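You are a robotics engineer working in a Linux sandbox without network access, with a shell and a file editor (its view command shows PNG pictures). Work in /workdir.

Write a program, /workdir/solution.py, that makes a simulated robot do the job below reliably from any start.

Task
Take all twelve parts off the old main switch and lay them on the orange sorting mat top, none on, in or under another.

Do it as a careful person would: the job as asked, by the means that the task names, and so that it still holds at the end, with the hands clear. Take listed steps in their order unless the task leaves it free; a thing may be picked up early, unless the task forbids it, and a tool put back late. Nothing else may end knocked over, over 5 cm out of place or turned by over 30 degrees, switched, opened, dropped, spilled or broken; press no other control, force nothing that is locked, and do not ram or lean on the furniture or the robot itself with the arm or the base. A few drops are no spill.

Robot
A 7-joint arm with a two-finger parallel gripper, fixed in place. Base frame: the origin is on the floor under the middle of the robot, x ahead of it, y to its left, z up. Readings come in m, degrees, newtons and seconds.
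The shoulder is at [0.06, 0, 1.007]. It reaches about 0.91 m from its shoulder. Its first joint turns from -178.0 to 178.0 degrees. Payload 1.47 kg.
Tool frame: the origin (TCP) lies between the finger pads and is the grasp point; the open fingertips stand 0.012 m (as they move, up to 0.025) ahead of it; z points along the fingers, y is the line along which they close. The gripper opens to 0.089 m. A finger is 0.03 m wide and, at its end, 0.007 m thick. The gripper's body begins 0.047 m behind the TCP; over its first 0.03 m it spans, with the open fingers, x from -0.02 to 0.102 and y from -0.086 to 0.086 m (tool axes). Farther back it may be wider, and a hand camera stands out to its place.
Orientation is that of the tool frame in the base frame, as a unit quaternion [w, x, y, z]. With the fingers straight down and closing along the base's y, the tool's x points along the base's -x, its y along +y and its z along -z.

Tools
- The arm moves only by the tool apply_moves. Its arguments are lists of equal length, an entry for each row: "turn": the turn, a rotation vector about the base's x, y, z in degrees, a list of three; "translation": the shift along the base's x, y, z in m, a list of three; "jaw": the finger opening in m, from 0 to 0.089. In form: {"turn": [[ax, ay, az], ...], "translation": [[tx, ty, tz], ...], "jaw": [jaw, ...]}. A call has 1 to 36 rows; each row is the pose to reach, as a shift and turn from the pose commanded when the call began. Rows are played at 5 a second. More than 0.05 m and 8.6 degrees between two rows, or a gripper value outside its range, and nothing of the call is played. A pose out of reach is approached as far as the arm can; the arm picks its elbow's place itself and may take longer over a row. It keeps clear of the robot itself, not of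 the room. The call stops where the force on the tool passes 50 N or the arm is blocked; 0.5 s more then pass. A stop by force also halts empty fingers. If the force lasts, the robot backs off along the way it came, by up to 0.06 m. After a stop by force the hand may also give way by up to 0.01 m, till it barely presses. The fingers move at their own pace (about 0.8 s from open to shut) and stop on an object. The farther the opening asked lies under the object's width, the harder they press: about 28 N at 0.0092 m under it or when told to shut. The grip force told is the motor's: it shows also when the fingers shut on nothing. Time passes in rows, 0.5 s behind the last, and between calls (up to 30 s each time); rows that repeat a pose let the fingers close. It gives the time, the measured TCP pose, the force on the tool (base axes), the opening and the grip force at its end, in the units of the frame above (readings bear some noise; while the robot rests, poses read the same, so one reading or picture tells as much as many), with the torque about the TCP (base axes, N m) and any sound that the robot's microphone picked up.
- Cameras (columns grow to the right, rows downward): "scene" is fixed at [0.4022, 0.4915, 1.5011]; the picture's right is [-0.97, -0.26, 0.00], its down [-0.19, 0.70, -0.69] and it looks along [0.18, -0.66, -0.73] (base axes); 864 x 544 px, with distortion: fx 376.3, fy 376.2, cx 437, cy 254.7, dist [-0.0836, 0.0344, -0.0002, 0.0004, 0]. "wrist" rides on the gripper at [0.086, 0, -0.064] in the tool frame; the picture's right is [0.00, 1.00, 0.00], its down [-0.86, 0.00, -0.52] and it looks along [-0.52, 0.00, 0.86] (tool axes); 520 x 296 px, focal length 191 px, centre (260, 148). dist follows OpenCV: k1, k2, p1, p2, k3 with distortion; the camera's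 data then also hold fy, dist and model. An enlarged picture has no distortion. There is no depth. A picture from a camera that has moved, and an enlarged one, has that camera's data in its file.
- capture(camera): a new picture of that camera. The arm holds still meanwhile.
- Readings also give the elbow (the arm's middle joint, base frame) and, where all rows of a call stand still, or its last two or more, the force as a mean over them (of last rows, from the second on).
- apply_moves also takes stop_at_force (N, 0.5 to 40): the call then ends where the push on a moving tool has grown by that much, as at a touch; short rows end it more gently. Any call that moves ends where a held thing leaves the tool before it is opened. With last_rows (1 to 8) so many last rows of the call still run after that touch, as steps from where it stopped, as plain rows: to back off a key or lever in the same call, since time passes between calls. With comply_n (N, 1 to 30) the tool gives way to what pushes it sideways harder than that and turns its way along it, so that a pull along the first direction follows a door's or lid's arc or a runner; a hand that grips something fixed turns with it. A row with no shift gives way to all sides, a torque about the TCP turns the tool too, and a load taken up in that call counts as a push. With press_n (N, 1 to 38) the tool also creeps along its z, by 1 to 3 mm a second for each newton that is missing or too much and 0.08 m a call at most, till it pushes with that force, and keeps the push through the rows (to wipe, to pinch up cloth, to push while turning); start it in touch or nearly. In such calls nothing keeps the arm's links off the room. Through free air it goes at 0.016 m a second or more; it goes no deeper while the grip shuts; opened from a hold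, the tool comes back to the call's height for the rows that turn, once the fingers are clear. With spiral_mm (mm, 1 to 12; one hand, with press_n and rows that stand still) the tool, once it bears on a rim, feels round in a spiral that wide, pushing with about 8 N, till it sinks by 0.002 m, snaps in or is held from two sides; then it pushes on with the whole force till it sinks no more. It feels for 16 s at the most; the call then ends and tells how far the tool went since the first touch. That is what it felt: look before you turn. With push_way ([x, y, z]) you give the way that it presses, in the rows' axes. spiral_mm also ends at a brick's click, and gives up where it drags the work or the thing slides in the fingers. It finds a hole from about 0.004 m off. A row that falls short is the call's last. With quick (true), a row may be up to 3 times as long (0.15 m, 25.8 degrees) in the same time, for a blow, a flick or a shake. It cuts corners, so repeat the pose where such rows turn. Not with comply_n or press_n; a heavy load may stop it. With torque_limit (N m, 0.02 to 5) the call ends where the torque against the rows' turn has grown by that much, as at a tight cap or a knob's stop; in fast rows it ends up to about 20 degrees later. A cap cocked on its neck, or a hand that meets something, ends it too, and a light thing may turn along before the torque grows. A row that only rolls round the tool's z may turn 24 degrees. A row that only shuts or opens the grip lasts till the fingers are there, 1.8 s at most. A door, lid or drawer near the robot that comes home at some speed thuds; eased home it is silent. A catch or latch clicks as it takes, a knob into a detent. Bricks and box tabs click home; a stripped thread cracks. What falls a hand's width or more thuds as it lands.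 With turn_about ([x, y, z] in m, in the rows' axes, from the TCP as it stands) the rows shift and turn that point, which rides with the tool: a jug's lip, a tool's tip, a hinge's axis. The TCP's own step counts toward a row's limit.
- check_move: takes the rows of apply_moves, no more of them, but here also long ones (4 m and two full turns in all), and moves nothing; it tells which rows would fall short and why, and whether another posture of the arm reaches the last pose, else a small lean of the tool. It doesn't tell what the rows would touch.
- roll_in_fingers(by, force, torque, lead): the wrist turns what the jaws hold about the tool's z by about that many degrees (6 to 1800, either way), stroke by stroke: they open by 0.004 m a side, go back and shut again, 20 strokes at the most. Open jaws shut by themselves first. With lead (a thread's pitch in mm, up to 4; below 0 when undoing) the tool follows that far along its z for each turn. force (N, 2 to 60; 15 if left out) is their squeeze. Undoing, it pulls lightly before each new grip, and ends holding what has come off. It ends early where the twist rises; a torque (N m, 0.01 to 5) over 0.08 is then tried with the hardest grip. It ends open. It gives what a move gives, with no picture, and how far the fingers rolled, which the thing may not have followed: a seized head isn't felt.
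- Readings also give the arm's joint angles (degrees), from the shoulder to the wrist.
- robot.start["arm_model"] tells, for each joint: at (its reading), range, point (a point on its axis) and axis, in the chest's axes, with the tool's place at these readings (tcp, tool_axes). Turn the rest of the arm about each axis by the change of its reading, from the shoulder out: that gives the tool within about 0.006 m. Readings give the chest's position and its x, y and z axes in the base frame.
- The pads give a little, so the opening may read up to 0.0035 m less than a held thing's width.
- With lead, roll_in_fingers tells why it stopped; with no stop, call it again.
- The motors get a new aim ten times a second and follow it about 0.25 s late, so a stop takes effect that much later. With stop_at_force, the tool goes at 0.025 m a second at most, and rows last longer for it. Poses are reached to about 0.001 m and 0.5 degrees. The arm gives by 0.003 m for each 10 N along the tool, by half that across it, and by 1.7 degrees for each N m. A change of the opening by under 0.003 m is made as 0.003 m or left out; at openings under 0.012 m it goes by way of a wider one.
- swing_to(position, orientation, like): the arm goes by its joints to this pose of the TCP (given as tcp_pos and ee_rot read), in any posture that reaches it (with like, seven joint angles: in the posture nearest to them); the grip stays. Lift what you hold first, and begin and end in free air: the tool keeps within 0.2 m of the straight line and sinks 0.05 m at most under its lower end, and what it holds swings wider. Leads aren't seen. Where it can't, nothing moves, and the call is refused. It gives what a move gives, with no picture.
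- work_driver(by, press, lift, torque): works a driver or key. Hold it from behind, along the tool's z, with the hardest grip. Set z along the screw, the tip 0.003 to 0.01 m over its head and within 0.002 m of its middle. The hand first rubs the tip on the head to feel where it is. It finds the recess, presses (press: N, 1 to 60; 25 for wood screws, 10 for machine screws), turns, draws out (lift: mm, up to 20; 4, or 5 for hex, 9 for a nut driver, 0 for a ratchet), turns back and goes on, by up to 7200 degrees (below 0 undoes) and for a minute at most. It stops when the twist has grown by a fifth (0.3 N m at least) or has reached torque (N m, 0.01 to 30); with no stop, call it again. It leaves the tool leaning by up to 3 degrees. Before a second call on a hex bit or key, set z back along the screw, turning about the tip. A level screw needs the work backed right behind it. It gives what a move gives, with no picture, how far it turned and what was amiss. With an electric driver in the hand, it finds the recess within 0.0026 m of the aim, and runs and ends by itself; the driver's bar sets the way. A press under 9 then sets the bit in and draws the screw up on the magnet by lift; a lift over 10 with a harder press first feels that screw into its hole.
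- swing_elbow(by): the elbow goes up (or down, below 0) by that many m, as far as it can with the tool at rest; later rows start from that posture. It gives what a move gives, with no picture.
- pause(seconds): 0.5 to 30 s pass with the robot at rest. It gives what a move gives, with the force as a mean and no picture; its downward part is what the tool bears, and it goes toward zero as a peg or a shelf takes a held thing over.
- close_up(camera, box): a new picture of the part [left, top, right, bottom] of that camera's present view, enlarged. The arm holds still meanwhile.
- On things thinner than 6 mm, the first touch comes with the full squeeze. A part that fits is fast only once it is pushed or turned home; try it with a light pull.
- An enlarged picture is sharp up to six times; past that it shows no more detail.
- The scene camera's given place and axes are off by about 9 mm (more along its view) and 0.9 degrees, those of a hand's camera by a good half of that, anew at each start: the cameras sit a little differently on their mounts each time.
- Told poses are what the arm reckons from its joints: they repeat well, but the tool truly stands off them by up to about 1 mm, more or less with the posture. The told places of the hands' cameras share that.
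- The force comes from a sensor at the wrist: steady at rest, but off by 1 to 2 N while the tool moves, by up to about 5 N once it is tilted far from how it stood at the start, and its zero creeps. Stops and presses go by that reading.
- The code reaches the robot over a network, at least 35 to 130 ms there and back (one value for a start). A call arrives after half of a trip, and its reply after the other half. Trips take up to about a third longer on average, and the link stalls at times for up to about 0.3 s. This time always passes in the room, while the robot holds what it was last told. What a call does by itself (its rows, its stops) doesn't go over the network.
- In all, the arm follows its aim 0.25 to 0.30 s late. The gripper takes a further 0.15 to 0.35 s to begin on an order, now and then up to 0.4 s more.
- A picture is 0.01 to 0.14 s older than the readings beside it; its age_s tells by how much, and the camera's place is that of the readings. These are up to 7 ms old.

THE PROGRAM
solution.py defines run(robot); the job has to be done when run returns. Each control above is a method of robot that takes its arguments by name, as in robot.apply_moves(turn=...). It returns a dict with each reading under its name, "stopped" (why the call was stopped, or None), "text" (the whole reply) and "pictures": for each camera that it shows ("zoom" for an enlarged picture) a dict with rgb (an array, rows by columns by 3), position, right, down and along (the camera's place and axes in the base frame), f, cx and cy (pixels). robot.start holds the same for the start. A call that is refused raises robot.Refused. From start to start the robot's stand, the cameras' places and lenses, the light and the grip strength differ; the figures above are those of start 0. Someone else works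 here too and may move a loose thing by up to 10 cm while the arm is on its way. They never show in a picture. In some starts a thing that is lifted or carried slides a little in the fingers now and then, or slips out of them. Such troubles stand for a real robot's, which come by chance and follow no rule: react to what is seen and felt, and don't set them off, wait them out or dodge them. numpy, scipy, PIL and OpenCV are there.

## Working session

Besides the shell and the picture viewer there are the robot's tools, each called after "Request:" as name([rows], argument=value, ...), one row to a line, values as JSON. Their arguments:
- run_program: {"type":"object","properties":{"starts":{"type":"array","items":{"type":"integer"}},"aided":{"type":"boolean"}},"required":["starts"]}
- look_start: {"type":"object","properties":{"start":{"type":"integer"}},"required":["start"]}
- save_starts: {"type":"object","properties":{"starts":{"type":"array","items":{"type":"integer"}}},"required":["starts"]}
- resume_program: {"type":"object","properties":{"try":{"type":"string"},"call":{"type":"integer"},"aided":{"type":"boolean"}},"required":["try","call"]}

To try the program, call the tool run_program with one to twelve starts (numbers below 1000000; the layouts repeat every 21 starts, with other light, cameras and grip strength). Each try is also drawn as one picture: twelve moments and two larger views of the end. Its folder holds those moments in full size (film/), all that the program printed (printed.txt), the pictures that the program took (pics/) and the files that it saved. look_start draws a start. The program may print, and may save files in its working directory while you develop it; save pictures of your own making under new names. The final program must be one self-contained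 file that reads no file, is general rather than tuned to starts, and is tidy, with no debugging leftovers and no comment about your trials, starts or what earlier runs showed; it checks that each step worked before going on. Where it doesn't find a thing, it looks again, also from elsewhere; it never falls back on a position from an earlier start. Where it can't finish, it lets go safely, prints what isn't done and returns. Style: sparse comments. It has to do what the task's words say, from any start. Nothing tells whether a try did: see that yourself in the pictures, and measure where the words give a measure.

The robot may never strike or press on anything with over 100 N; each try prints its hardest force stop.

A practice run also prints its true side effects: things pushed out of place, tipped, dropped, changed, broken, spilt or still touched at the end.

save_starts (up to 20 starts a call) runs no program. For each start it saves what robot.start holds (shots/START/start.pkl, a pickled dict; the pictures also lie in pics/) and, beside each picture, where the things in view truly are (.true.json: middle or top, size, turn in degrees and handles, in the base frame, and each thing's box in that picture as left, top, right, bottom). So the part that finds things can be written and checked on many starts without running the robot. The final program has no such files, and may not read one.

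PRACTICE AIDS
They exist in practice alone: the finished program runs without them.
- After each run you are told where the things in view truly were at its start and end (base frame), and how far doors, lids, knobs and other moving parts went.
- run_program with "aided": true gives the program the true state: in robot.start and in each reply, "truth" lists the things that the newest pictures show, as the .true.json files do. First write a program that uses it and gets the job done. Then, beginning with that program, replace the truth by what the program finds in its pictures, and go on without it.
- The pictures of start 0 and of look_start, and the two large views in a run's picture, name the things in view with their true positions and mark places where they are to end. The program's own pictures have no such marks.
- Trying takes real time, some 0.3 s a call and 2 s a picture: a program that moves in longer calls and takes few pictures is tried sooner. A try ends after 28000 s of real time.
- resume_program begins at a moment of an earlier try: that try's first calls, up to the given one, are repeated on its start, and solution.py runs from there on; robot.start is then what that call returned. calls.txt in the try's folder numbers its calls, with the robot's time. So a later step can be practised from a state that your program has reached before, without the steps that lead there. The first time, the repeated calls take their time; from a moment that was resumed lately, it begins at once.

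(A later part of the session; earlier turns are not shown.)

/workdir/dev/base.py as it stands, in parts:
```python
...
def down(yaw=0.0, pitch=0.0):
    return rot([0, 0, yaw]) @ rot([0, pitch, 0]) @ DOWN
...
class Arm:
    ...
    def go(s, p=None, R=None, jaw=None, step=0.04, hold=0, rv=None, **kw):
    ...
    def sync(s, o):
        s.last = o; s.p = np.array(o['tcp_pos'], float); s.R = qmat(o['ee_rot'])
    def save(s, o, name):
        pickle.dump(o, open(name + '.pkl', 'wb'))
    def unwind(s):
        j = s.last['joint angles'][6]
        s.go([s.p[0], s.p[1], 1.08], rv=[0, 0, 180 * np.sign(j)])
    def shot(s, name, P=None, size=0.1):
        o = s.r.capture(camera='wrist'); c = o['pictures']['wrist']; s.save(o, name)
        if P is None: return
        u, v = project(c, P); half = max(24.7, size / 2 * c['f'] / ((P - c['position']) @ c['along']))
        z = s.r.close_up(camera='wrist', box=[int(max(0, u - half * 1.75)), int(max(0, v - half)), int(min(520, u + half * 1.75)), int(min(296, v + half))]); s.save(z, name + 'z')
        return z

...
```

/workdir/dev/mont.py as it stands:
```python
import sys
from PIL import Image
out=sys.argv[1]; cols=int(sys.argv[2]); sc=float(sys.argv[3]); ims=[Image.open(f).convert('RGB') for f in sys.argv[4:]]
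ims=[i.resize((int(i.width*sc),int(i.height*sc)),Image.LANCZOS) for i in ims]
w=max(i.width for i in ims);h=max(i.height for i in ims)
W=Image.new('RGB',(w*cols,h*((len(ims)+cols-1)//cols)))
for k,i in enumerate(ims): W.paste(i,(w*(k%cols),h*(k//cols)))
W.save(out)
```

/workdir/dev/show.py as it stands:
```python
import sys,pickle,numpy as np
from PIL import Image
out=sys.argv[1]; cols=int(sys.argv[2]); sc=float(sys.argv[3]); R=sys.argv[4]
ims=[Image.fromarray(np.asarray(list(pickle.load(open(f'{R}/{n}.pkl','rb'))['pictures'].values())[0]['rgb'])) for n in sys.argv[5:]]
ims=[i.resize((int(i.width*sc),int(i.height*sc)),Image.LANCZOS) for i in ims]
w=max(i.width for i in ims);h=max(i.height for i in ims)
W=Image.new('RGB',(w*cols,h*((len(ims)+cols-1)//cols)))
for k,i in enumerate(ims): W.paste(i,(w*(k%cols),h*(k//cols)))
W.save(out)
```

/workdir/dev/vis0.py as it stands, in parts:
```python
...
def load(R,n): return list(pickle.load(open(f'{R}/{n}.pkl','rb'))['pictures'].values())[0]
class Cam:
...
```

View /workdir/m.png

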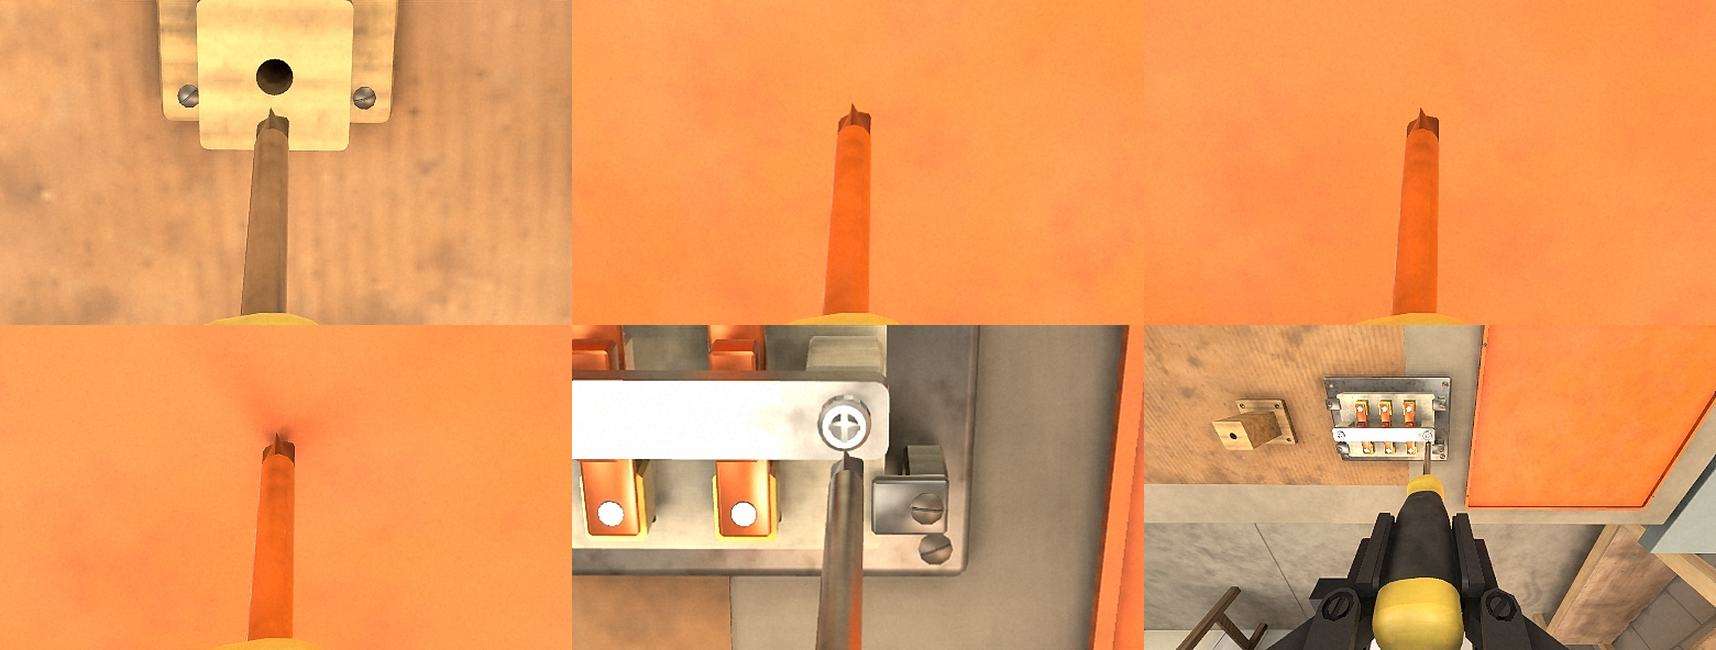

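```bash
cd /workdir; tail -3 runs/005_start1/calls.txt; cat dev/base.py > solution.py; cat >> solution.py <<'EOF'
def run(robot):
    a = Arm(robot)
    def tr(z): print([(t['name'], t['centre'], t['yaw'], t['tilt'], t['foot_top_z']) for t in z['truth'] if 'screw' in t['name']])
    a.go([0.6295,-0.103,0.998],down())
    for i in range(4):
        o = robot.work_driver(by=-1440, press=10, lift=4); a.sync(o); print(o['text']); print({k:v for k,v in o.items() if k not in ('text','truth','pictures')})
        tr(a.shot('w%d' % i, a.p - [0, 0, 0.17], 0.06))
        c = robot.start['pictures'].get('scene')
        robot.close_up(camera='scene', box=[400, 180, 544, 271])
EOF
```

```text
87 105.2 s apply_moves
88 105.3 s capture
89 105.4 s close_up
```

Request:
resume_program(try="runs/005_start1", call=89, aided=true)

```text
start 1: the program ran to its end; ended at 300 s after 17 calls; force stops 0; side effects: ms driver is still touched; picture: runs/006_start1/film.png
truly, at the start (base frame, m): orange sorting mat top top [0.615, -0.335, 0.754], turned -90.0 degrees; steel strap middle [0.63, -0.05, 0.81], turned -90.0 degrees; brass terminal middle [0.603, -0.02, 0.781], turned -90.0 degrees; brass terminal middle [0.603, -0.05, 0.781], turned -90.0 degrees; brass terminal middle [0.603, -0.08, 0.781], turned -90.0 degrees; brass terminal middle [0.657, -0.02, 0.781], turned -90.0 degrees; brass terminal middle [0.657, -0.05, 0.781], turned -90.0 degrees; brass terminal middle [0.657, -0.08, 0.781], turned -90.0 degrees; copper bridge middle [0.63, -0.02, 0.788], turned -90.0 degrees; copper bridge middle [0.63, -0.05, 0.788], turned -90.0 degrees; copper bridge middle [0.63, -0.08, 0.788], turned -90.0 degrees; strap screw middle [0.63, 0.003, 0.808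], turned -90.0 degrees; strap screw middle [0.63, -0.103, 0.808], turned -90.0 degrees; yellow cross screwdriver middle [0.633, 0.126, 0.862], turned -109.0 degrees; casing middle [0.762, 0.49, 0.759], turned -95.0 degrees
truly, at the end (base frame, m): orange sorting mat top top [0.615, -0.335, 0.754], turned -90.0 degrees; steel strap middle [0.63, -0.05, 0.81], turned -90.0 degrees; brass terminal middle [0.603, -0.02, 0.781], turned -90.0 degrees; brass terminal middle [0.603, -0.05, 0.781], turned -90.0 degrees; brass terminal middle [0.603, -0.08, 0.781], turned -90.0 degrees; brass terminal middle [0.657, -0.02, 0.781], turned -90.0 degrees; brass terminal middle [0.657, -0.05, 0.781], turned -90.0 degrees; brass terminal middle [0.657, -0.08, 0.781], turned -90.0 degrees; copper bridge middle [0.63, -0.02, 0.788], turned -90.0 degrees; copper bridge middle [0.63, -0.05, 0.788], turned -90.0 degrees; copper bridge middle [0.63, -0.08, 0.788], turned -90.0 degrees; strap screw middle [0.63, 0.003, 0.808], turned -90.0 degrees; strap screw middle [0.63, -0.103, 0.814], turned 121.0 degrees; yellow cross screwdriver middle [0.631, -0.1, 0.928], turned 9.0 degrees; wire brush middle [0.92, -0.25, 0.77], turned -20.0 degrees
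257], 'chest position': [0.0001, -0.0001, 1.007], 'chest axes': [[1.0, 0.0, 0.0], [0.0, 1.0, 0.0], [0.0, 0.0, 1.0]], 'turned': -908.0}
[('strap screw', [0.63, 0.003, 0.808], -90.0, 0, [0.798, 0.818]), ('strap screw', [0.63, -0.103, 0.813], 148.0, 0, [0.803, 0.823]), ('yellow cross screwdriver', [0.629, -0.098, 0.926], 25.0, 87, [0.823, 1.029])]
t: 275.1
tcp_pos: [0.6278, -0.1021, 0.9977]
ee_rot: [-0.035, 0.522, 0.852, 0.018]
contact_force: [0.1, -0.1, -1.1]
torque: [0.01, 0.03, 0.0]
gripper_width: 0.0291
grasp_force: 25.7
joint angles: [-22.1, 23.5, 13.7, 81.1, -2.0, 78.9, -125.9]
elbow: [0.216, -0.0501, 1.255]
chest position: [0.0001, -0.0001, 1.007]
chest axes: [[1.0, 0.0, 0.0], [0.0, 1.0, 0.0], [0.0, 0.0, 1.0]]
turned: -731.0
{'stopped': None, 't': 275.1, 'tcp_pos': [0.6278, -0.1021, 0.9977], 'ee_rot': [-0.035, 0.522, 0.852, 0.018], 'contact_force': [0.1, -0.1, -1.1], 'torque': [0.01, 0.03, 0.0], 'gripper_width': 0.0291, 'grasp_force': 25.7, 'joint angles': [-22.1, 23.5, 13.7, 81.1, -2.0, 78.9, -125.9], 'elbow': [0.216, -0.0501, 1.255], 'chest position': [0.0001, -0.0001, 1.007], 'chest axes': [[1.0, 0.0, 0.0], [0.0, 1.0, 0.0], [0.0, 0.0, 1.0]], 'turned': -731.0}
[('strap screw', [0.63, 0.003, 0.808], -90.0, 0, [0.798, 0.818]), ('strap screw', [0.63, -0.103, 0.814], 127.0, 0, [0.804, 0.824]), ('yellow cross screwdriver', [0.631, -0.099, 0.928], 16.0, 87, [0.825, 1.031])]
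t: 299.8
tcp_pos: [0.6264, -0.1011, 0.9973]
ee_rot: [-0.034, 0.579, 0.814, 0.025]
contact_force: [0.1, -0.2, -1.2]
torque: [0.03, 0.02, 0.0]
gripper_width: 0.0291
grasp_force: 26.0
joint angles: [-21.7, 22.5, 12.6, 82.7, -0.6, 77.6, -119.0]
elbow: [0.2121, -0.048, 1.258]
chest position: [0.0001, -0.0001, 1.007]
chest axes: [[1.0, 0.0, 0.0], [0.0, 1.0, 0.0], [0.0, 0.0, 1.0]]
turned: -365.0
stopped: it comes no further out
{'stopped': 'it comes no further out', 't': 299.8, 'tcp_pos': [0.6264, -0.1011, 0.9973], 'ee_rot': [-0.034, 0.579, 0.814, 0.025], 'contact_force': [0.1, -0.2, -1.2], 'torque': [0.03, 0.02, 0.0], 'gripper_width': 0.0291, 'grasp_force': 26.0, 'joint angles': [-21.7, 22.5, 12.6, 82.7, -0.6, 77.6, -119.0], 'elbow': [0.2121, -0.048, 1.258], 'chest position': [0.0001, -0.0001, 1.007], 'chest axes': [[1.0, 0.0, 0.0], [0.0, 1.0, 0.0], [0.0, 0.0, 1.0]], 'turned': -365.0}
[('strap screw', [0.63, 0.003, 0.808], -90.0, 0, [0.798, 0.818]), ('strap screw', [0.63, -0.103, 0.814], 121.0, 0, [0.804, 0.824]), ('yellow cross screwdriver', [0.631, -0.099, 0.928], 9.0, 86, [0.825, 1.031])]
```

```bash
cd /workdir; R=runs/006_start1; grep -E '^(t:|tcp_pos|ee_rot|turned|stopped|\[\()' $R/printed.txt | cut -c1-260 | head -12; python3 dev/mont.py m.png 4 0.55 $(ls $R/pics/*zoom.png | tail -8); python3 - <<'EOF'
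from PIL import Image
import glob
f=sorted(glob.glob('/workdir/runs/006_start1/pics/*zoom.png'))[-8:]
W=Image.new('RGB',(1600,800))
for k,n in enumerate(f):
    i=Image.open(n)
    i=i.crop((160,30,360,230)) if i.width==520 else i.crop((310,210,510,410))
    W.paste(i.resize((400,400),Image.LANCZOS),(400*(k//2),400*(k%2)))
W.save('/workdir/m.png')
EOF
```

```text
t: 174.3
tcp_pos: [0.6285, -0.1016, 0.9947]
ee_rot: [-0.016, 0.32, 0.947, 0.0]
turned: -887.0
[('strap screw', [0.63, 0.003, 0.808], -90.0, 0, [0.798, 0.818]), ('strap screw', [0.63, -0.103, 0.81], 68.0, 0, [0.8, 0.82]), ('yellow cross screwdriver', [0.63, -0.098, 0.924], 39.0, 87, [0.821, 1.027])]
t: 227.1
tcp_pos: [0.6259, -0.1009, 0.9964]
ee_rot: [-0.027, 0.398, 0.917, 0.007]
turned: -908.0
[('strap screw', [0.63, 0.003, 0.808], -90.0, 0, [0.798, 0.818]), ('strap screw', [0.63, -0.103, 0.813], 148.0, 0, [0.803, 0.823]), ('yellow cross screwdriver', [0.629, -0.098, 0.926], 25.0, 87, [0.823, 1.029])]
t: 275.1
tcp_pos: [0.6278, -0.1021, 0.9977]
```

View /workdir/m.png

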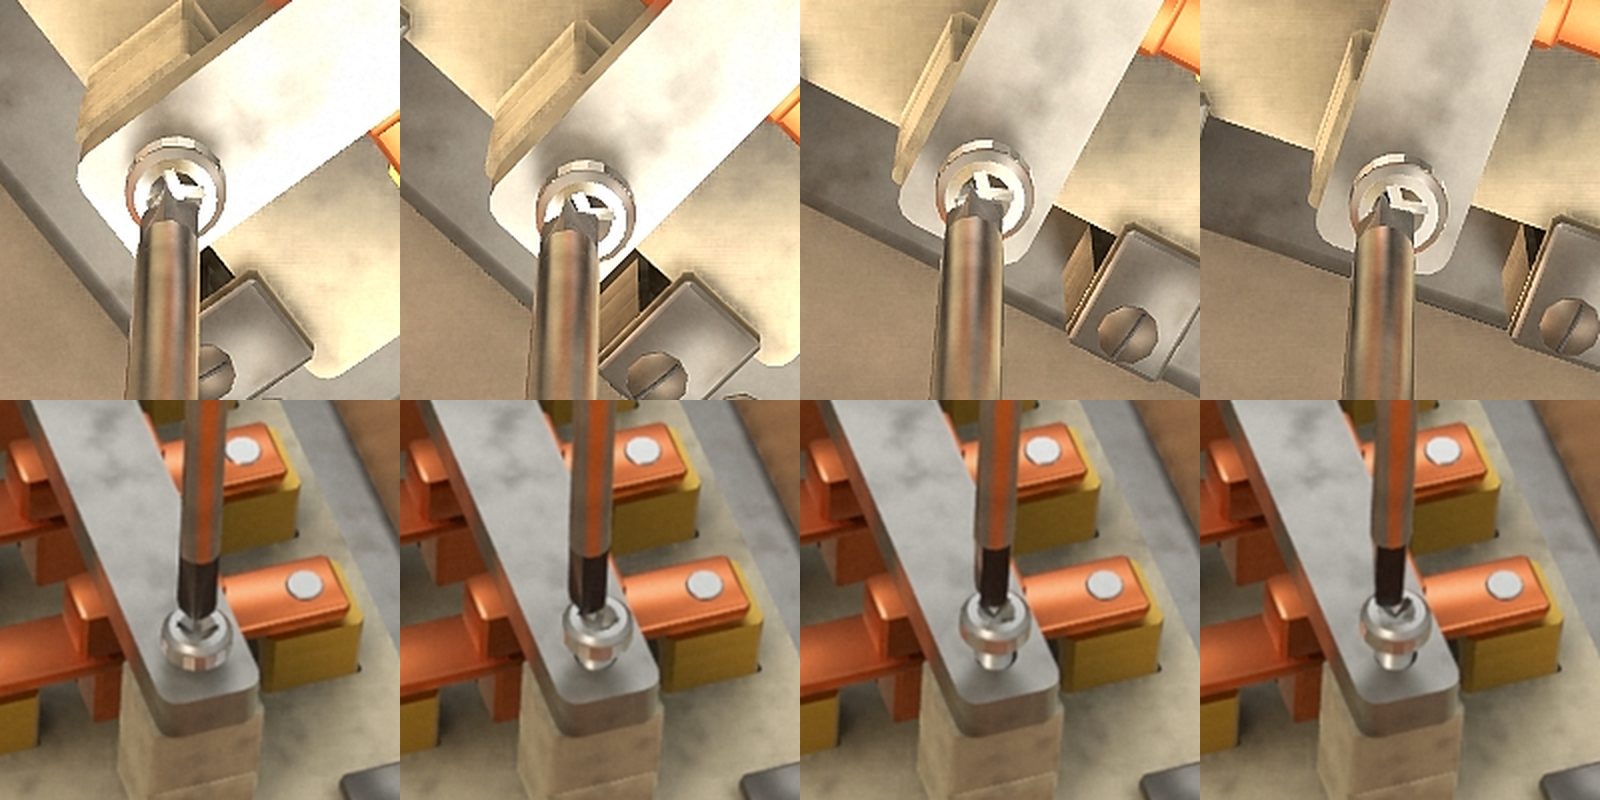

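```bash
cd /workdir; tail -1 runs/006_start1/calls.txt; cat dev/base.py > solution.py; cat >> solution.py <<'EOF'
def run(robot):
    a = Arm(robot)
    def tr(z): print([(t['name'], t['centre'], t['yaw'], t['tilt'], t['foot_top_z']) for t in z['truth'] if 'screw' in t['name']])
    def home():
        a.go(a.p + [0, 0, 0.015]); a.go(rv=[0, 0, a.last['joint angles'][6]]); a.go(R=down())
    home()
    a.go([0.63,-0.28,1.02],down()); a.shot('g3', a.p - [0, 0, 0.16], 0.06)
    rise = 0
    for i in range(5):
        a.go([0.6295,0.003,1.012],down()); a.go([0.6295,0.003,0.998+rise],down())
        o = robot.work_driver(by=-3600, press=10, lift=4); a.sync(o); print('WD', o['t'], o['tcp_pos'], o['turned'], o['stopped'], o['joint angles'])
        rise = min(0.006, rise - o['turned'] / 360e3)
        home(); tr(a.shot('w%d' % i, a.p - [0, 0, 0.17], 0.06))
        if o['stopped']: break
    a.go([0.63,-0.28,1.02],down()); a.shot('g4', a.p - [0, 0, 0.16], 0.06)
    a.go([0.6296,0.13,1.02],down()); a.shot('g5', a.p - [0, 0, 0.16], 0.06)
    a.go([0.6296,0.13,1.0],down())
    a.go([0.6296,0.13,0.93],down(),step=0.005,stop_at_force=4)
    a.go(jaw=0.05); tr(a.shot('g6', a.p - [0, 0, 0.1], 0.1))
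    a.go([0.6296,0.13,1.02],down()); a.go([0.6296,-0.05,1.02],down())
EOF
```

```text
106 300.1 s close_up
```

Request:
resume_program(try="runs/006_start1", call=106, aided=true)

```text
start 1: the program ran to its end; ended at 397 s after 27 calls; force stops 0; side effects: none; picture: runs/007_start1/film.png
truly, at the start (base frame, m): orange sorting mat top top [0.615, -0.335, 0.754], turned -90.0 degrees; steel strap middle [0.63, -0.05, 0.81], turned -90.0 degrees; brass terminal middle [0.603, -0.02, 0.781], turned -90.0 degrees; brass terminal middle [0.603, -0.05, 0.781], turned -90.0 degrees; brass terminal middle [0.603, -0.08, 0.781], turned -90.0 degrees; brass terminal middle [0.657, -0.02, 0.781], turned -90.0 degrees; brass terminal middle [0.657, -0.05, 0.781], turned -90.0 degrees; brass terminal middle [0.657, -0.08, 0.781], turned -90.0 degrees; copper bridge middle [0.63, -0.02, 0.788], turned -90.0 degrees; copper bridge middle [0.63, -0.05, 0.788], turned -90.0 degrees; copper bridge middle [0.63, -0.08, 0.788], turned -90.0 degrees; strap screw middle [0.63, 0.003, 0.808], turned -90.0 degrees; strap screw middle [0.63, -0.103, 0.808], turned -90.0 degrees; yellow cross screwdriver middle [0.633, 0.126, 0.862], turned -109.0 degrees; casing middle [0.762, 0.49, 0.759], turned -95.0 degrees
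truly, at the end (base frame, m): orange sorting mat top top [0.615, -0.335, 0.754], turned -90.0 degrees; steel strap middle [0.63, -0.05, 0.81], turned -90.0 degrees; brass terminal middle [0.603, -0.02, 0.781], turned -90.0 degrees; brass terminal middle [0.603, -0.05, 0.781], turned -90.0 degrees; brass terminal middle [0.603, -0.08, 0.781], turned -90.0 degrees; brass terminal middle [0.657, -0.02, 0.781], turned -90.0 degrees; brass terminal middle [0.657, -0.05, 0.781], turned -90.0 degrees; brass terminal middle [0.657, -0.08, 0.781], turned -90.0 degrees; copper bridge middle [0.63, -0.02, 0.788], turned -90.0 degrees; copper bridge middle [0.63, -0.05, 0.788], turned -90.0 degrees; copper bridge middle [0.63, -0.08, 0.788], turned -90.0 degrees; strap screw middle [0.63, 0.003, 0.808], turned -90.0 degrees; strap screw middle [0.63, -0.103, 0.814], turned -47.0 degrees; yellow cross screwdriver middle [0.721, 0.209, 0.765], turned -155.0 degrees
91 26.0 stop None t 339.0 [-0.9, 18.2, 1.6, 88.6, -0.5, 72.9, 0.9]
WD 377.2 [0.6122, 0.0014, 0.9576] -394.0 it comes no further out [-16.3, 20.2, 18.3, 92.9, -3.6, 71.7, -140.9]
go [0.6122 0.0014 0.9726] -> [0.6112, 0.0014, 0.9722] [-0.04, 0.314, 0.948, 0.012] F [0.0, -0.4, -1.1] w 0.0291 25.7 stop None t 378.1 [-16.3, 19.5, 18.4, 91.3, -3.4, 74.0, -141.0]
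go [0.6112 0.0014 0.9722] -> [0.6126, 0.0015, 0.9724] [-0.003, 0.999, 0.02, 0.039] F [0.5, 0.0, -0.8] w 0.0291 25.5 stop None t 382.3 [-3.2, 12.2, 3.5, 102.0, -0.5, 61.3, -1.8]
go [0.6126 0.0015 0.9724] -> [0.6119, 0.0019, 0.9729] [0.003, 1.0, 0.003, 0.002] F [0.0, -0.1, -0.4] w 0.0291 26.3 stop None t 383.1 [-2.6, 15.4, 3.3, 96.5, -1.3, 67.9, 0.7]
[('strap screw', [0.63, 0.003, 0.808], -90.0, 0, [0.798, 0.818]), ('strap screw', [0.63, -0.103, 0.814], -47.0, 0, [0.804, 0.824]), ('yellow cross screwdriver', [0.608, -0.002, 0.902], -141.0, 86, [0.798, 1.005])]
go [ 0.63 -0.28  1.02] -> [0.6298, -0.28, 1.0202] [-0.003, 1.0, -0.003, 0.003] F [1.0, 0.6, -1.2] w 0.0291 25.7 stop None t 385.6 [-23.4, 34.9, -4.9, 59.9, 3.2, 85.2, -27.4]
go [0.6296 0.13   1.02  ] -> [0.6297, 0.1288, 1.0203] [0.001, 1.0, 0.001, -0.001] F [0.5, -0.1, -1.1] w 0.0291 25.6 stop None t 389.4 [8.0, 21.9, 6.1, 79.6, -2.4, 78.7, 14.1]
go [0.6296 0.13   1.    ] -> [0.6293, 0.1314, 0.9989] [0.001, 1.0, 0.001, -0.002] F [0.2, -0.3, -0.7] w 0.0291 26.1 stop None t 391.2 [8.2, 22.1, 6.2, 82.9, -2.4, 75.4, 14.4]
go [0.6296 0.13   0.93  ] -> [0.6295, 0.1315, 0.9907] [0.001, 1.0, 0.001, -0.001] F [0.3, -0.4, 0.3] w 0.0291 26.0 stop stopped in row 4: the force on the tool changed by as much as was asked; the commanded pose now lies on the row's line, as far along as the tool got t 392.6 [8.2, 22.1, 6.1, 84.2, -2.5, 74.0, 14.4]
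go [0.6295 0.1315 0.9907] -> [0.6292, 0.1306, 0.9907] [0.001, 1.0, 0.001, -0.001] F [0.4, -0.2, 0.4] w 0.0504 0.0 stop None t 393.9 [8.1, 22.0, 6.1, 84.3, -2.4, 73.9, 14.3]
[('strap screw', [0.63, 0.003, 0.808], -90.0, 0, [0.798, 0.818]), ('strap screw', [0.63, -0.103, 0.814], -47.0, 0, [0.804, 0.824]), ('yellow cross screwdriver', [0.724, 0.2, 0.766], -157.0, 32, [0.74, 0.792])]
go [0.6296 0.13   1.02  ] -> [0.6297, 0.1297, 1.0187] [-0.003, 1.0, -0.003, -0.001] F [0.6, -0.2, -0.7] w 0.0504 0.1 stop None t 394.9 [8.0, 21.8, 6.1, 80.0, -1.9, 78.3, 14.4]
go [ 0.6296 -0.05    1.02  ] -> [0.6295, -0.0488, 1.021] [0.001, 1.0, 0.002, 0.0] F [0.4, -0.5, -0.1] w 0.0504 0.0 stop None t 396.7 [-5.1, 18.9, 0.3, 83.7, -0.2, 77.4, -5.0]
```

```bash
cd /workdir; grep -E '^(WD|\[)' runs/007_start1/printed.txt | cut -c1-260; tail -1 runs/007_start1/calls.txt
```

```text
WD 377.2 [0.6122, 0.0014, 0.9576] -394.0 it comes no further out [-16.3, 20.2, 18.3, 92.9, -3.6, 71.7, -140.9]
[('strap screw', [0.63, 0.003, 0.808], -90.0, 0, [0.798, 0.818]), ('strap screw', [0.63, -0.103, 0.814], -47.0, 0, [0.804, 0.824]), ('yellow cross screwdriver', [0.608, -0.002, 0.902], -141.0, 86, [0.798, 1.005])]
[('strap screw', [0.63, 0.003, 0.808], -90.0, 0, [0.798, 0.818]), ('strap screw', [0.63, -0.103, 0.814], -47.0, 0, [0.804, 0.824]), ('yellow cross screwdriver', [0.724, 0.2, 0.766], -157.0, 32, [0.74, 0.792])]
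133 396.7 s apply_moves
```

```bash
cd /workdir; python3 dev/show.py m.png 3 1.0 runs 005_start1/g3z 007_start1/g3z 007_start1/g4z 005_start1/g3 007_start1/g3 007_start1/g4; python3 - <<'EOF'
import sys; sys.path.insert(0,'dev')
from vis0 import *
cal=np.load('dev/cal1.npy')
for n in ('005_start1/g3z','007_start1/g3z','007_start1/g4z'):
    c=Cam(load('runs',n),cal); print(c.c,c.f)
EOF
head -8 runs/007_start1/printed.txt | cut -c1-200
```

```text
[265.5 355.9] 1155.3
[265.4 354.7] 1132.2
[262.5 353.7] 1143.1
go [ 0.6269 -0.1016  1.0147] -> [0.6264, -0.1018, 1.0144] [-0.023, 0.37, 0.929, 0.006] F [0.2, -0.5, -1.4] w 0.0291 26.0 stop None t 328.9 [-22.4, 22.7, 15.3, 79.7, -4.7, 80.7, -143.8]
go [ 0.6264 -0.1018  1.0144] -> [0.626, -0.1019, 1.0151] [-0.002, 0.998, -0.064, 0.023] F [0.2, -0.2, -1.0] w 0.0291 25.9 stop None t 333.2 [-8.4, 17.3, -2.3, 87.6, 1.2, 72.5, -3.6]
go [ 0.626  -0.1019  1.0151] -> [0.6265, -0.1016, 1.0148] [0.002, 1.0, -0.001, -0.001] F [0.0, -0.1, -0.8] w 0.0291 25.7 stop None t 334.0 [-8.8, 19.8, -1.5, 83.5, 0.3, 76.7, -10.3]
go [ 0.63 -0.28  1.02] -> [0.6294, -0.2795, 1.02] [0.0, 1.0, -0.001, 0.001] F [-0.3, -0.4, -1.7] w 0.0291 25.8 stop None t 335.7 [-22.8, 34.8, -5.6, 60.0, 3.2, 85.2, -27.6]
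go [0.6295 0.003  1.012 ] -> [0.6302, 0.0019, 1.0122] [-0.001, 1.0, 0.002, -0.002] F [0.4, -0.4, -1.0] w 0.0291 25.9 stop None t 338.2 [-1.1, 18.8, 1.6, 85.2, -0.4, 76.1, 0.3]
go [0.6295 0.003  0.998 ] -> [0.629, 0.0036, 0.998] [0.0, 1.0, -0.002, 0.002] F [0.3, -0.1, -1.0] w 0.0291 26.0 stop None t 339.0 [-0.9, 18.2, 1.6, 88.6, -0.5, 72.9, 0.9]
WD 377.2 [0.6122, 0.0014, 0.9576] -394.0 it comes no further out [-16.3, 20.2, 18.3, 92.9, -3.6, 71.7, -140.9]
go [0.6122 0.0014 0.9726] -> [0.6112, 0.0014, 0.9722] [-0.04, 0.314, 0.948, 0.012] F [0.0, -0.4, -1.1] w 0.0291 25.7 stop None t 378.1 [-16.3, 19.5, 18.4, 91.3, -3.4, 74.0, -141.0]
```

View /workdir/m.png

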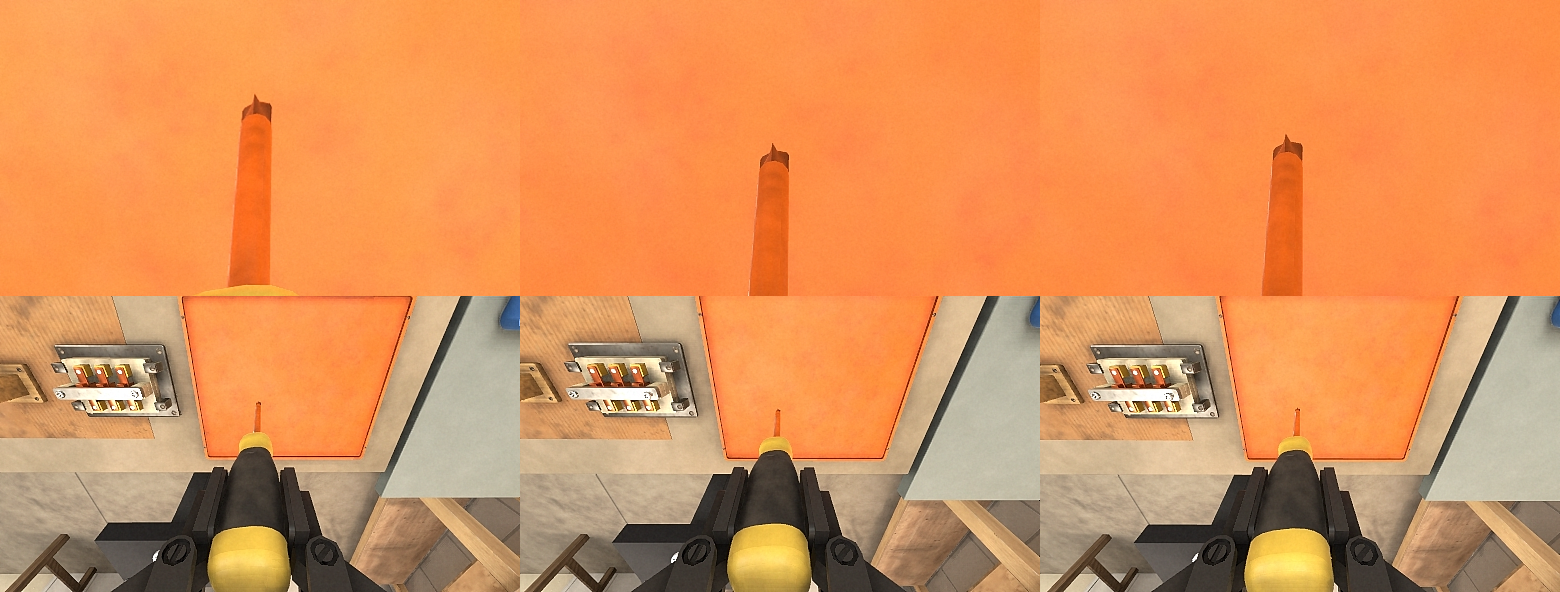

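```bash
cd /workdir; cat dev/base.py > solution.py; cat >> solution.py <<'EOF'
def run(robot):
    a = Arm(robot)
    T = {t['name']: t for t in robot.start['truth']}
    S = np.array(T['steel strap']['centre']); M = np.array(T['orange sorting mat top']['top'])
    a.unwind()
    a.go([0.60, 0, 1.10], down(0, -15), hold=2); a.shot('survey')
    def view(P, yaw, pitch, dist, ang=20):
        R = down(yaw, pitch); t = np.radians(ang)
        a.go(P - R @ (np.array([0.086, 0, -0.064]) + dist * np.array([-np.sin(t), 0, np.cos(t)])), R, hold=2)
    C = S - [0, 0, 0.014]
    for i, (yaw, pitch, dist) in enumerate([(0, -20, 0.31), (-80, -10, 0.26), (0, -35, 0.2), (0, 8, 0.2), (80, -10, 0.26)]):
        view(C, yaw, pitch, dist)
        a.shot('s%d' % i, C, 0.13)
    H = S + [0.003, 0.18, 0.10]
    for i, (yaw, pitch, dist, ang) in enumerate([(45, 0, 0.2, 35), (-45, 0, 0.2, 35), (0, -22, 0.22, 22)]):
        view(H, yaw, pitch, dist, ang); a.shot('d%d' % i, H, 0.13)
    view(M, 0, -16, 0.40, 16); a.shot('mat', M, 0.32)
EOF
```

```text
(no output)
```

Request:
run_program(starts=[0,2,3,4,5,6,7,8,9,10,11,12], aided=true)

```text
start 0: the program ran to its end; ended at 31 s after 30 calls; force stops 0; side effects: none; picture: runs/008_start0/film.png
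truly, at the start (base frame, m): orange sorting mat top top [0.715, -0.185, 0.754], turned -90.0 degrees; steel strap middle [0.73, 0.1, 0.81], turned -90.0 degrees; brass terminal middle [0.703, 0.13, 0.781], turned -90.0 degrees; brass terminal middle [0.703, 0.1, 0.781], turned -90.0 degrees; brass terminal middle [0.703, 0.07, 0.781], turned -90.0 degrees; copper bridge middle [0.73, 0.13, 0.788], turned -90.0 degrees; copper bridge middle [0.73, 0.1, 0.788], turned -90.0 degrees; copper bridge middle [0.73, 0.07, 0.788], turned -90.0 degrees
truly, at the end (base frame, m): orange sorting mat top top [0.715, -0.185, 0.754], turned -90.0 degrees; steel strap middle [0.73, 0.1, 0.81], turned -90.0 degrees; brass terminal middle [0.703, 0.13, 0.781], turned -90.0 degrees; brass terminal middle [0.703, 0.1, 0.781], turned -90.0 degrees; brass terminal middle [0.703, 0.07, 0.781], turned -90.0 degrees; brass terminal middle [0.757, 0.13, 0.781], turned -90.0 degrees; brass terminal middle [0.757, 0.1, 0.781], turned -90.0 degrees; brass terminal middle [0.757, 0.07, 0.781], turned -90.0 degrees; copper bridge middle [0.73, 0.13, 0.788], turned -90.0 degrees; copper bridge middle [0.73, 0.1, 0.788], turned -90.0 degrees; copper bridge middle [0.73, 0.07, 0.788], turned -90.0 degrees; strap screw middle [0.73, 0.153, 0.808], turned -90.0 degrees; strap screw middle [0.73, 0.047, 0.808], turned -90.0 degrees
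go [ 0.4086 -0.1957  1.08  ] -> [0.4084, -0.1958, 1.0802] [-0.001, 1.0, -0.001, 0.002] F [0.0, 0.1, 0.0] w 0.0888 0.1 stop None t 5.2 [-16.7, -15.7, -10.8, 114.3, -2.8, 81.0, -26.6]
go [0.6 0.  1.1] -> [0.6009, 0.0008, 1.0993] [0.001, 0.992, -0.001, 0.127] F [-0.1, -0.1, 0.1] w 0.0888 0.1 stop None t 7.7 [-4.7, 0.4, 4.9, 99.2, -0.2, 65.8, 0.3]
go [0.6711 0.1    1.0164] -> [0.6706, 0.1, 1.0168] [-0.001, 0.984, 0.001, 0.176] F [-0.1, -0.3, 0.3] w 0.0888 0.0 stop None t 9.6 [2.3, 13.1, 8.9, 99.2, -7.3, 48.1, 14.3]
go [0.7251 0.128  0.9741] -> [0.7248, 0.1274, 0.9742] [0.056, 0.763, -0.64, 0.067] F [0.0, -0.2, 0.2] w 0.0888 0.0 stop None t 13.0 [16.1, 49.7, -4.1, 43.0, -7.0, 88.0, 93.8]
go [0.6445 0.1    0.8874] -> [0.6447, 0.0998, 0.887] [0.001, 0.954, 0.002, 0.301] F [0.0, -0.4, 0.2] w 0.0888 0.1 stop None t 16.4 [9.4, 15.0, -2.8, 126.2, -38.6, 5.2, 44.1]
go [0.7298 0.1    0.9212] -> [0.7261, 0.1007, 0.9201] [0.0, 0.998, 0.0, -0.056] F [0.0, 0.1, 0.0] w 0.0888 0.0 stop None t 18.9 [4.0, 61.0, 14.8, 31.0, -11.6, 95.2, 11.6]
go [0.7251 0.072  0.9741] -> [0.7252, 0.0717, 0.9737] [-0.056, 0.765, 0.638, 0.067] F [0.2, -0.2, -0.1] w 0.0888 0.0 stop None t 22.3 [-14.5, 44.4, 32.0, 58.4, -12.6, 78.8, -68.7]
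go [0.7533 0.3003 1.0098] -> [0.7364, 0.1717, 0.9895] [-0.031, 0.844, 0.534, 0.039] F [0.1, -0.2, 0.0] w 0.0888 0.0 stop None t 23.7 [7.9, 61.3, 24.2, 21.4, -16.7, 95.6, -47.4]
go [0.7533 0.2597 1.0098] -> [0.7362, 0.1802, 0.9915] [-0.029, 0.895, 0.444, 0.038] F [0.1, -0.3, 0.2] w 0.0888 0.0 stop None t 24.9 [9.1, 60.7, 22.0, 21.9, -15.3, 94.9, -35.1]
go [0.6772 0.28   1.0384] -> [0.6771, 0.2803, 1.0375] [0.0, 0.981, -0.001, 0.192] F [0.1, -0.4, 0.2] w 0.0888 0.0 stop None t 27.6 [18.5, 25.4, 11.7, 78.9, -18.3, 57.5, 35.7]
go [ 0.65   -0.185   1.0688] -> [0.6501, -0.1849, 1.069] [0.001, 0.99, 0.003, 0.14] F [0.1, -0.1, 0.1] w 0.0888 0.0 stop None t 31.2 [-17.9, 15.6, -1.5, 85.3, 6.2, 64.0, -21.6]

start 2: the program ran to its end; ended at 31 s after 30 calls; force stops 0; side effects: none; picture: runs/008_start2/film.png
truly, at the start (base frame, m): orange sorting mat top top [0.665, -0.185, 0.754], turned -90.0 degrees; steel strap middle [0.68, 0.1, 0.81], turned -90.0 degrees; brass terminal middle [0.653, 0.13, 0.781], turned -90.0 degrees; brass terminal middle [0.653, 0.1, 0.781], turned -90.0 degrees; brass terminal middle [0.653, 0.07, 0.781], turned -90.0 degrees; brass terminal middle [0.707, 0.13, 0.781], turned -90.0 degrees; brass terminal middle [0.707, 0.1, 0.781], turned -90.0 degrees; brass terminal middle [0.707, 0.07, 0.781], turned -90.0 degrees; copper bridge middle [0.68, 0.13, 0.788], turned -90.0 degrees; copper bridge middle [0.68, 0.1, 0.788], turned -90.0 degrees; copper bridge middle [0.68, 0.07, 0.788], turned -90.0 degrees; strap screw middle [0.68, 0.153, 0.808], turned -90.0 degrees; strap screw middle [0.68, 0.047, 0.808], turned -90.0 degrees; yellow cross screwdriver middle [0.683, 0.276, 0.862], turned -109.0 degrees
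truly, at the end (base frame, m): orange sorting mat top top [0.665, -0.185, 0.754], turned -90.0 degrees; steel strap middle [0.68, 0.1, 0.81], turned -90.0 degrees; brass terminal middle [0.653, 0.13, 0.781], turned -90.0 degrees; brass terminal middle [0.653, 0.1, 0.781], turned -90.0 degrees; brass terminal middle [0.653, 0.07, 0.781], turned -90.0 degrees; brass terminal middle [0.707, 0.13, 0.781], turned -90.0 degrees; brass terminal middle [0.707, 0.1, 0.781], turned -90.0 degrees; brass terminal middle [0.707, 0.07, 0.781], turned -90.0 degrees; copper bridge middle [0.68, 0.13, 0.788], turned -90.0 degrees; copper bridge middle [0.68, 0.1, 0.788], turned -90.0 degrees; copper bridge middle [0.68, 0.07, 0.788], turned -90.0 degrees; strap screw middle [0.68, 0.153, 0.808], turned -90.0 degrees; strap screw middle [0.68, 0.047, 0.808], turned -90.0 degrees
go [0.2807 0.2357 1.08  ] -> [0.2801, 0.2354, 1.0809] [-0.001, 1.0, 0.0, 0.002] F [0.1, -0.1, 0.0] w 0.0889 0.0 stop None t 5.2 [5.4, -36.6, 29.2, 125.8, 16.9, 87.0, 28.7]
go [0.6 0.  1.1] -> [0.6006, 0.0004, 1.0992] [0.002, 0.992, 0.001, 0.128] F [0.1, 0.1, 0.1] w 0.0889 0.0 stop None t 8.2 [-9.7, 0.2, 9.8, 99.5, -0.3, 65.6, 0.0]
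go [0.6211 0.1    1.0164] -> [0.6206, 0.1001, 1.0164] [-0.001, 0.985, -0.001, 0.174] F [0.3, 0.1, 0.1] w 0.0889 0.1 stop None t 10.0 [-3.4, 3.7, 14.9, 111.2, -6.6, 45.6, 15.3]
go [0.6751 0.128  0.9741] -> [0.6755, 0.1284, 0.9738] [0.057, 0.763, -0.64, 0.067] F [-0.2, 0.1, -0.1] w 0.0889 0.0 stop None t 13.2 [11.5, 33.3, 5.9, 70.3, -13.6, 78.0, 99.5]
go [0.5945 0.1    0.8874] -> [0.5946, 0.0991, 0.8879] [0.0, 0.954, 0.001, 0.3] F [0.0, 0.3, 0.0] w 0.0889 0.1 stop None t 16.5 [3.1, 7.6, 2.7, 134.9, -52.0, 4.5, 56.4]
go [0.6798 0.1    0.9212] -> [0.68, 0.1004, 0.9213] [0.0, 0.998, 0.0, -0.07] F [-0.2, -0.2, -0.2] w 0.0889 0.1 stop None t 18.8 [-3.1, 43.8, 20.5, 62.3, -12.3, 84.0, 15.1]
go [0.6751 0.072  0.9741] -> [0.675, 0.0718, 0.9738] [-0.058, 0.763, 0.64, 0.067] F [0.0, 0.3, 0.1] w 0.0889 0.0 stop None t 22.1 [-25.6, 33.2, 40.2, 79.4, -11.7, 71.1, -67.4]
go [0.7033 0.3003 1.0098] -> [0.6972, 0.2522, 1.0027] [-0.009, 0.898, 0.44, 0.015] F [-0.1, -0.1, 0.1] w 0.0889 0.1 stop None t 23.9 [15.1, 57.9, 26.1, 25.2, -21.1, 97.3, -26.0]
go [0.7033 0.2597 1.0098] -> [0.6962, 0.253, 1.0032] [-0.009, 0.966, 0.257, 0.012] F [0.2, 0.3, 0.1] w 0.0889 0.1 stop None t 25.3 [17.1, 59.8, 23.0, 20.9, -19.4, 99.1, -4.3]
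go [0.6272 0.28   1.0384] -> [0.6264, 0.2801, 1.0382] [-0.002, 0.982, -0.001, 0.191] F [0.2, 0.2, -0.2] w 0.0889 0.0 stop None t 27.5 [10.1, 16.7, 22.6, 92.0, -21.2, 54.9, 40.6]
go [ 0.6    -0.185   1.0688] -> [0.601, -0.1849, 1.0683] [0.001, 0.99, 0.001, 0.139] F [0.1, 0.2, 0.0] w 0.0889 0.1 stop None t 31.0 [-20.6, 6.0, -0.2, 97.8, 6.3, 61.3, -23.2]

start 3: the program ran to its end; ended at 32 s after 30 calls; force stops 0; side effects: none; picture: runs/008_start3/film.png
truly, at the start (base frame, m): orange sorting mat top top [0.715, -0.335, 0.754], turned -90.0 degrees; steel strap middle [0.73, -0.05, 0.81], turned -90.0 degrees; brass terminal middle [0.703, -0.02, 0.781], turned -90.0 degrees; brass terminal middle [0.703, -0.05, 0.781], turned -90.0 degrees; brass terminal middle [0.703, -0.08, 0.781], turned -90.0 degrees; copper bridge middle [0.73, -0.02, 0.788], turned -90.0 degrees; copper bridge middle [0.73, -0.05, 0.788], turned -90.0 degrees; copper bridge middle [0.73, -0.08, 0.788], turned -90.0 degrees; yellow cross screwdriver middle [0.733, 0.126, 0.862], turned -109.0 degrees
truly, at the end (base frame, m): orange sorting mat top top [0.715, -0.335, 0.754], turned -90.0 degrees; steel strap middle [0.73, -0.05, 0.81], turned -90.0 degrees; brass terminal middle [0.703, -0.02, 0.781], turned -90.0 degrees; brass terminal middle [0.703, -0.05, 0.781], turned -90.0 degrees; brass terminal middle [0.703, -0.08, 0.781], turned -90.0 degrees; brass terminal middle [0.757, -0.02, 0.781], turned -90.0 degrees; brass terminal middle [0.757, -0.05, 0.781], turned -90.0 degrees; brass terminal middle [0.757, -0.08, 0.781], turned -90.0 degrees; copper bridge middle [0.73, -0.02, 0.788], turned -90.0 degrees; copper bridge middle [0.73,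 -0.05, 0.788], turned -90.0 degrees; copper bridge middle [0.73, -0.08, 0.788], turned -90.0 degrees; strap screw middle [0.73, 0.003, 0.808], turned -90.0 degrees; strap screw middle [0.73, -0.103, 0.808], turned -90.0 degrees
go [0.443  0.1615 1.08  ] -> [0.4432, 0.1614, 1.0799] [0.002, 1.0, -0.002, 0.001] F [-0.3, -0.2, 0.4] w 0.0888 0.1 stop None t 5.2 [57.6, -14.4, -30.1, 111.3, -7.4, 81.3, 29.6]
go [0.6 0.  1.1] -> [0.5998, -0.0007, 1.0998] [-0.002, 0.992, 0.004, 0.129] F [-0.5, -0.4, -0.2] w 0.0888 0.0 stop None t 7.5 [49.2, 0.1, -49.5, 99.6, 0.4, 65.6, -0.8]
go [ 0.6711 -0.05    1.0164] -> [0.6709, -0.0495, 1.0166] [0.001, 0.985, 0.0, 0.175] F [0.0, -0.2, 0.2] w 0.0888 0.1 stop None t 9.4 [39.9, 17.5, -50.8, 100.4, 21.0, 49.6, -18.2]
go [ 0.7251 -0.022   0.9741] -> [0.7252, -0.0218, 0.9741] [0.055, 0.763, -0.641, 0.067] F [-0.3, -0.4, 0.1] w 0.0888 0.1 stop None t 12.9 [28.2, 50.9, -53.8, 57.5, 29.8, 83.1, 66.1]
go [ 0.6445 -0.05    0.8874] -> [0.6438, -0.0501, 0.8874] [0.002, 0.954, -0.001, 0.301] F [-0.1, -0.3, -0.2] w 0.0888 0.1 stop None t 16.4 [17.9, 15.2, -18.6, 127.0, 47.0, 5.1, -44.3]
go [ 0.7298 -0.05    0.9212] -> [0.727, -0.0497, 0.9196] [0.0, 0.998, -0.001, -0.058] F [0.1, -0.5, -0.1] w 0.0888 0.2 stop None t 18.8 [5.5, 59.7, -29.5, 36.1, 23.8, 94.5, -11.2]
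go [ 0.7251 -0.078   0.9741] -> [0.7254, -0.0785, 0.9745] [-0.057, 0.763, 0.64, 0.067] F [-0.1, -0.4, -0.1] w 0.0888 0.0 stop None t 22.3 [-3.6, 45.9, -14.0, 50.3, 20.2, 85.7, -95.2]
go [0.7533 0.1503 1.0098] -> [0.7433, 0.0733, 0.9968] [-0.021, 0.88, 0.473, 0.022] F [0.0, -1.3, -0.5] w 0.0888 0.1 stop None t 24.4 [8.1, 60.1, -17.0, 21.0, 18.2, 98.4, -54.0]
go [0.7533 0.1097 1.0098] -> [0.7436, 0.082, 1.0004] [-0.016, 0.957, 0.287, 0.021] F [0.2, -0.4, 0.0] w 0.0888 0.0 stop None t 26.1 [9.3, 59.0, -16.3, 22.4, 16.5, 97.4, -30.0]
go [0.6772 0.13   1.0384] -> [0.6775, 0.1298, 1.038] [0.0, 0.981, -0.001, 0.192] F [-0.3, -0.6, 0.2] w 0.0888 0.0 stop None t 28.5 [40.3, 15.8, -30.8, 95.4, 4.5, 49.4, 9.9]
go [ 0.65   -0.335   1.0688] -> [0.6495, -0.3351, 1.0685] [0.001, 0.991, 0.001, 0.136] F [-0.4, -0.6, 0.1] w 0.0888 0.1 stop None t 32.2 [-12.2, 36.2, -35.3, 59.1, 30.5, 78.3, -43.1]

start 4: the program ran to its end; ended at 33 s after 30 calls; force stops 0; side effects: none; picture: runs/008_start4/film.png
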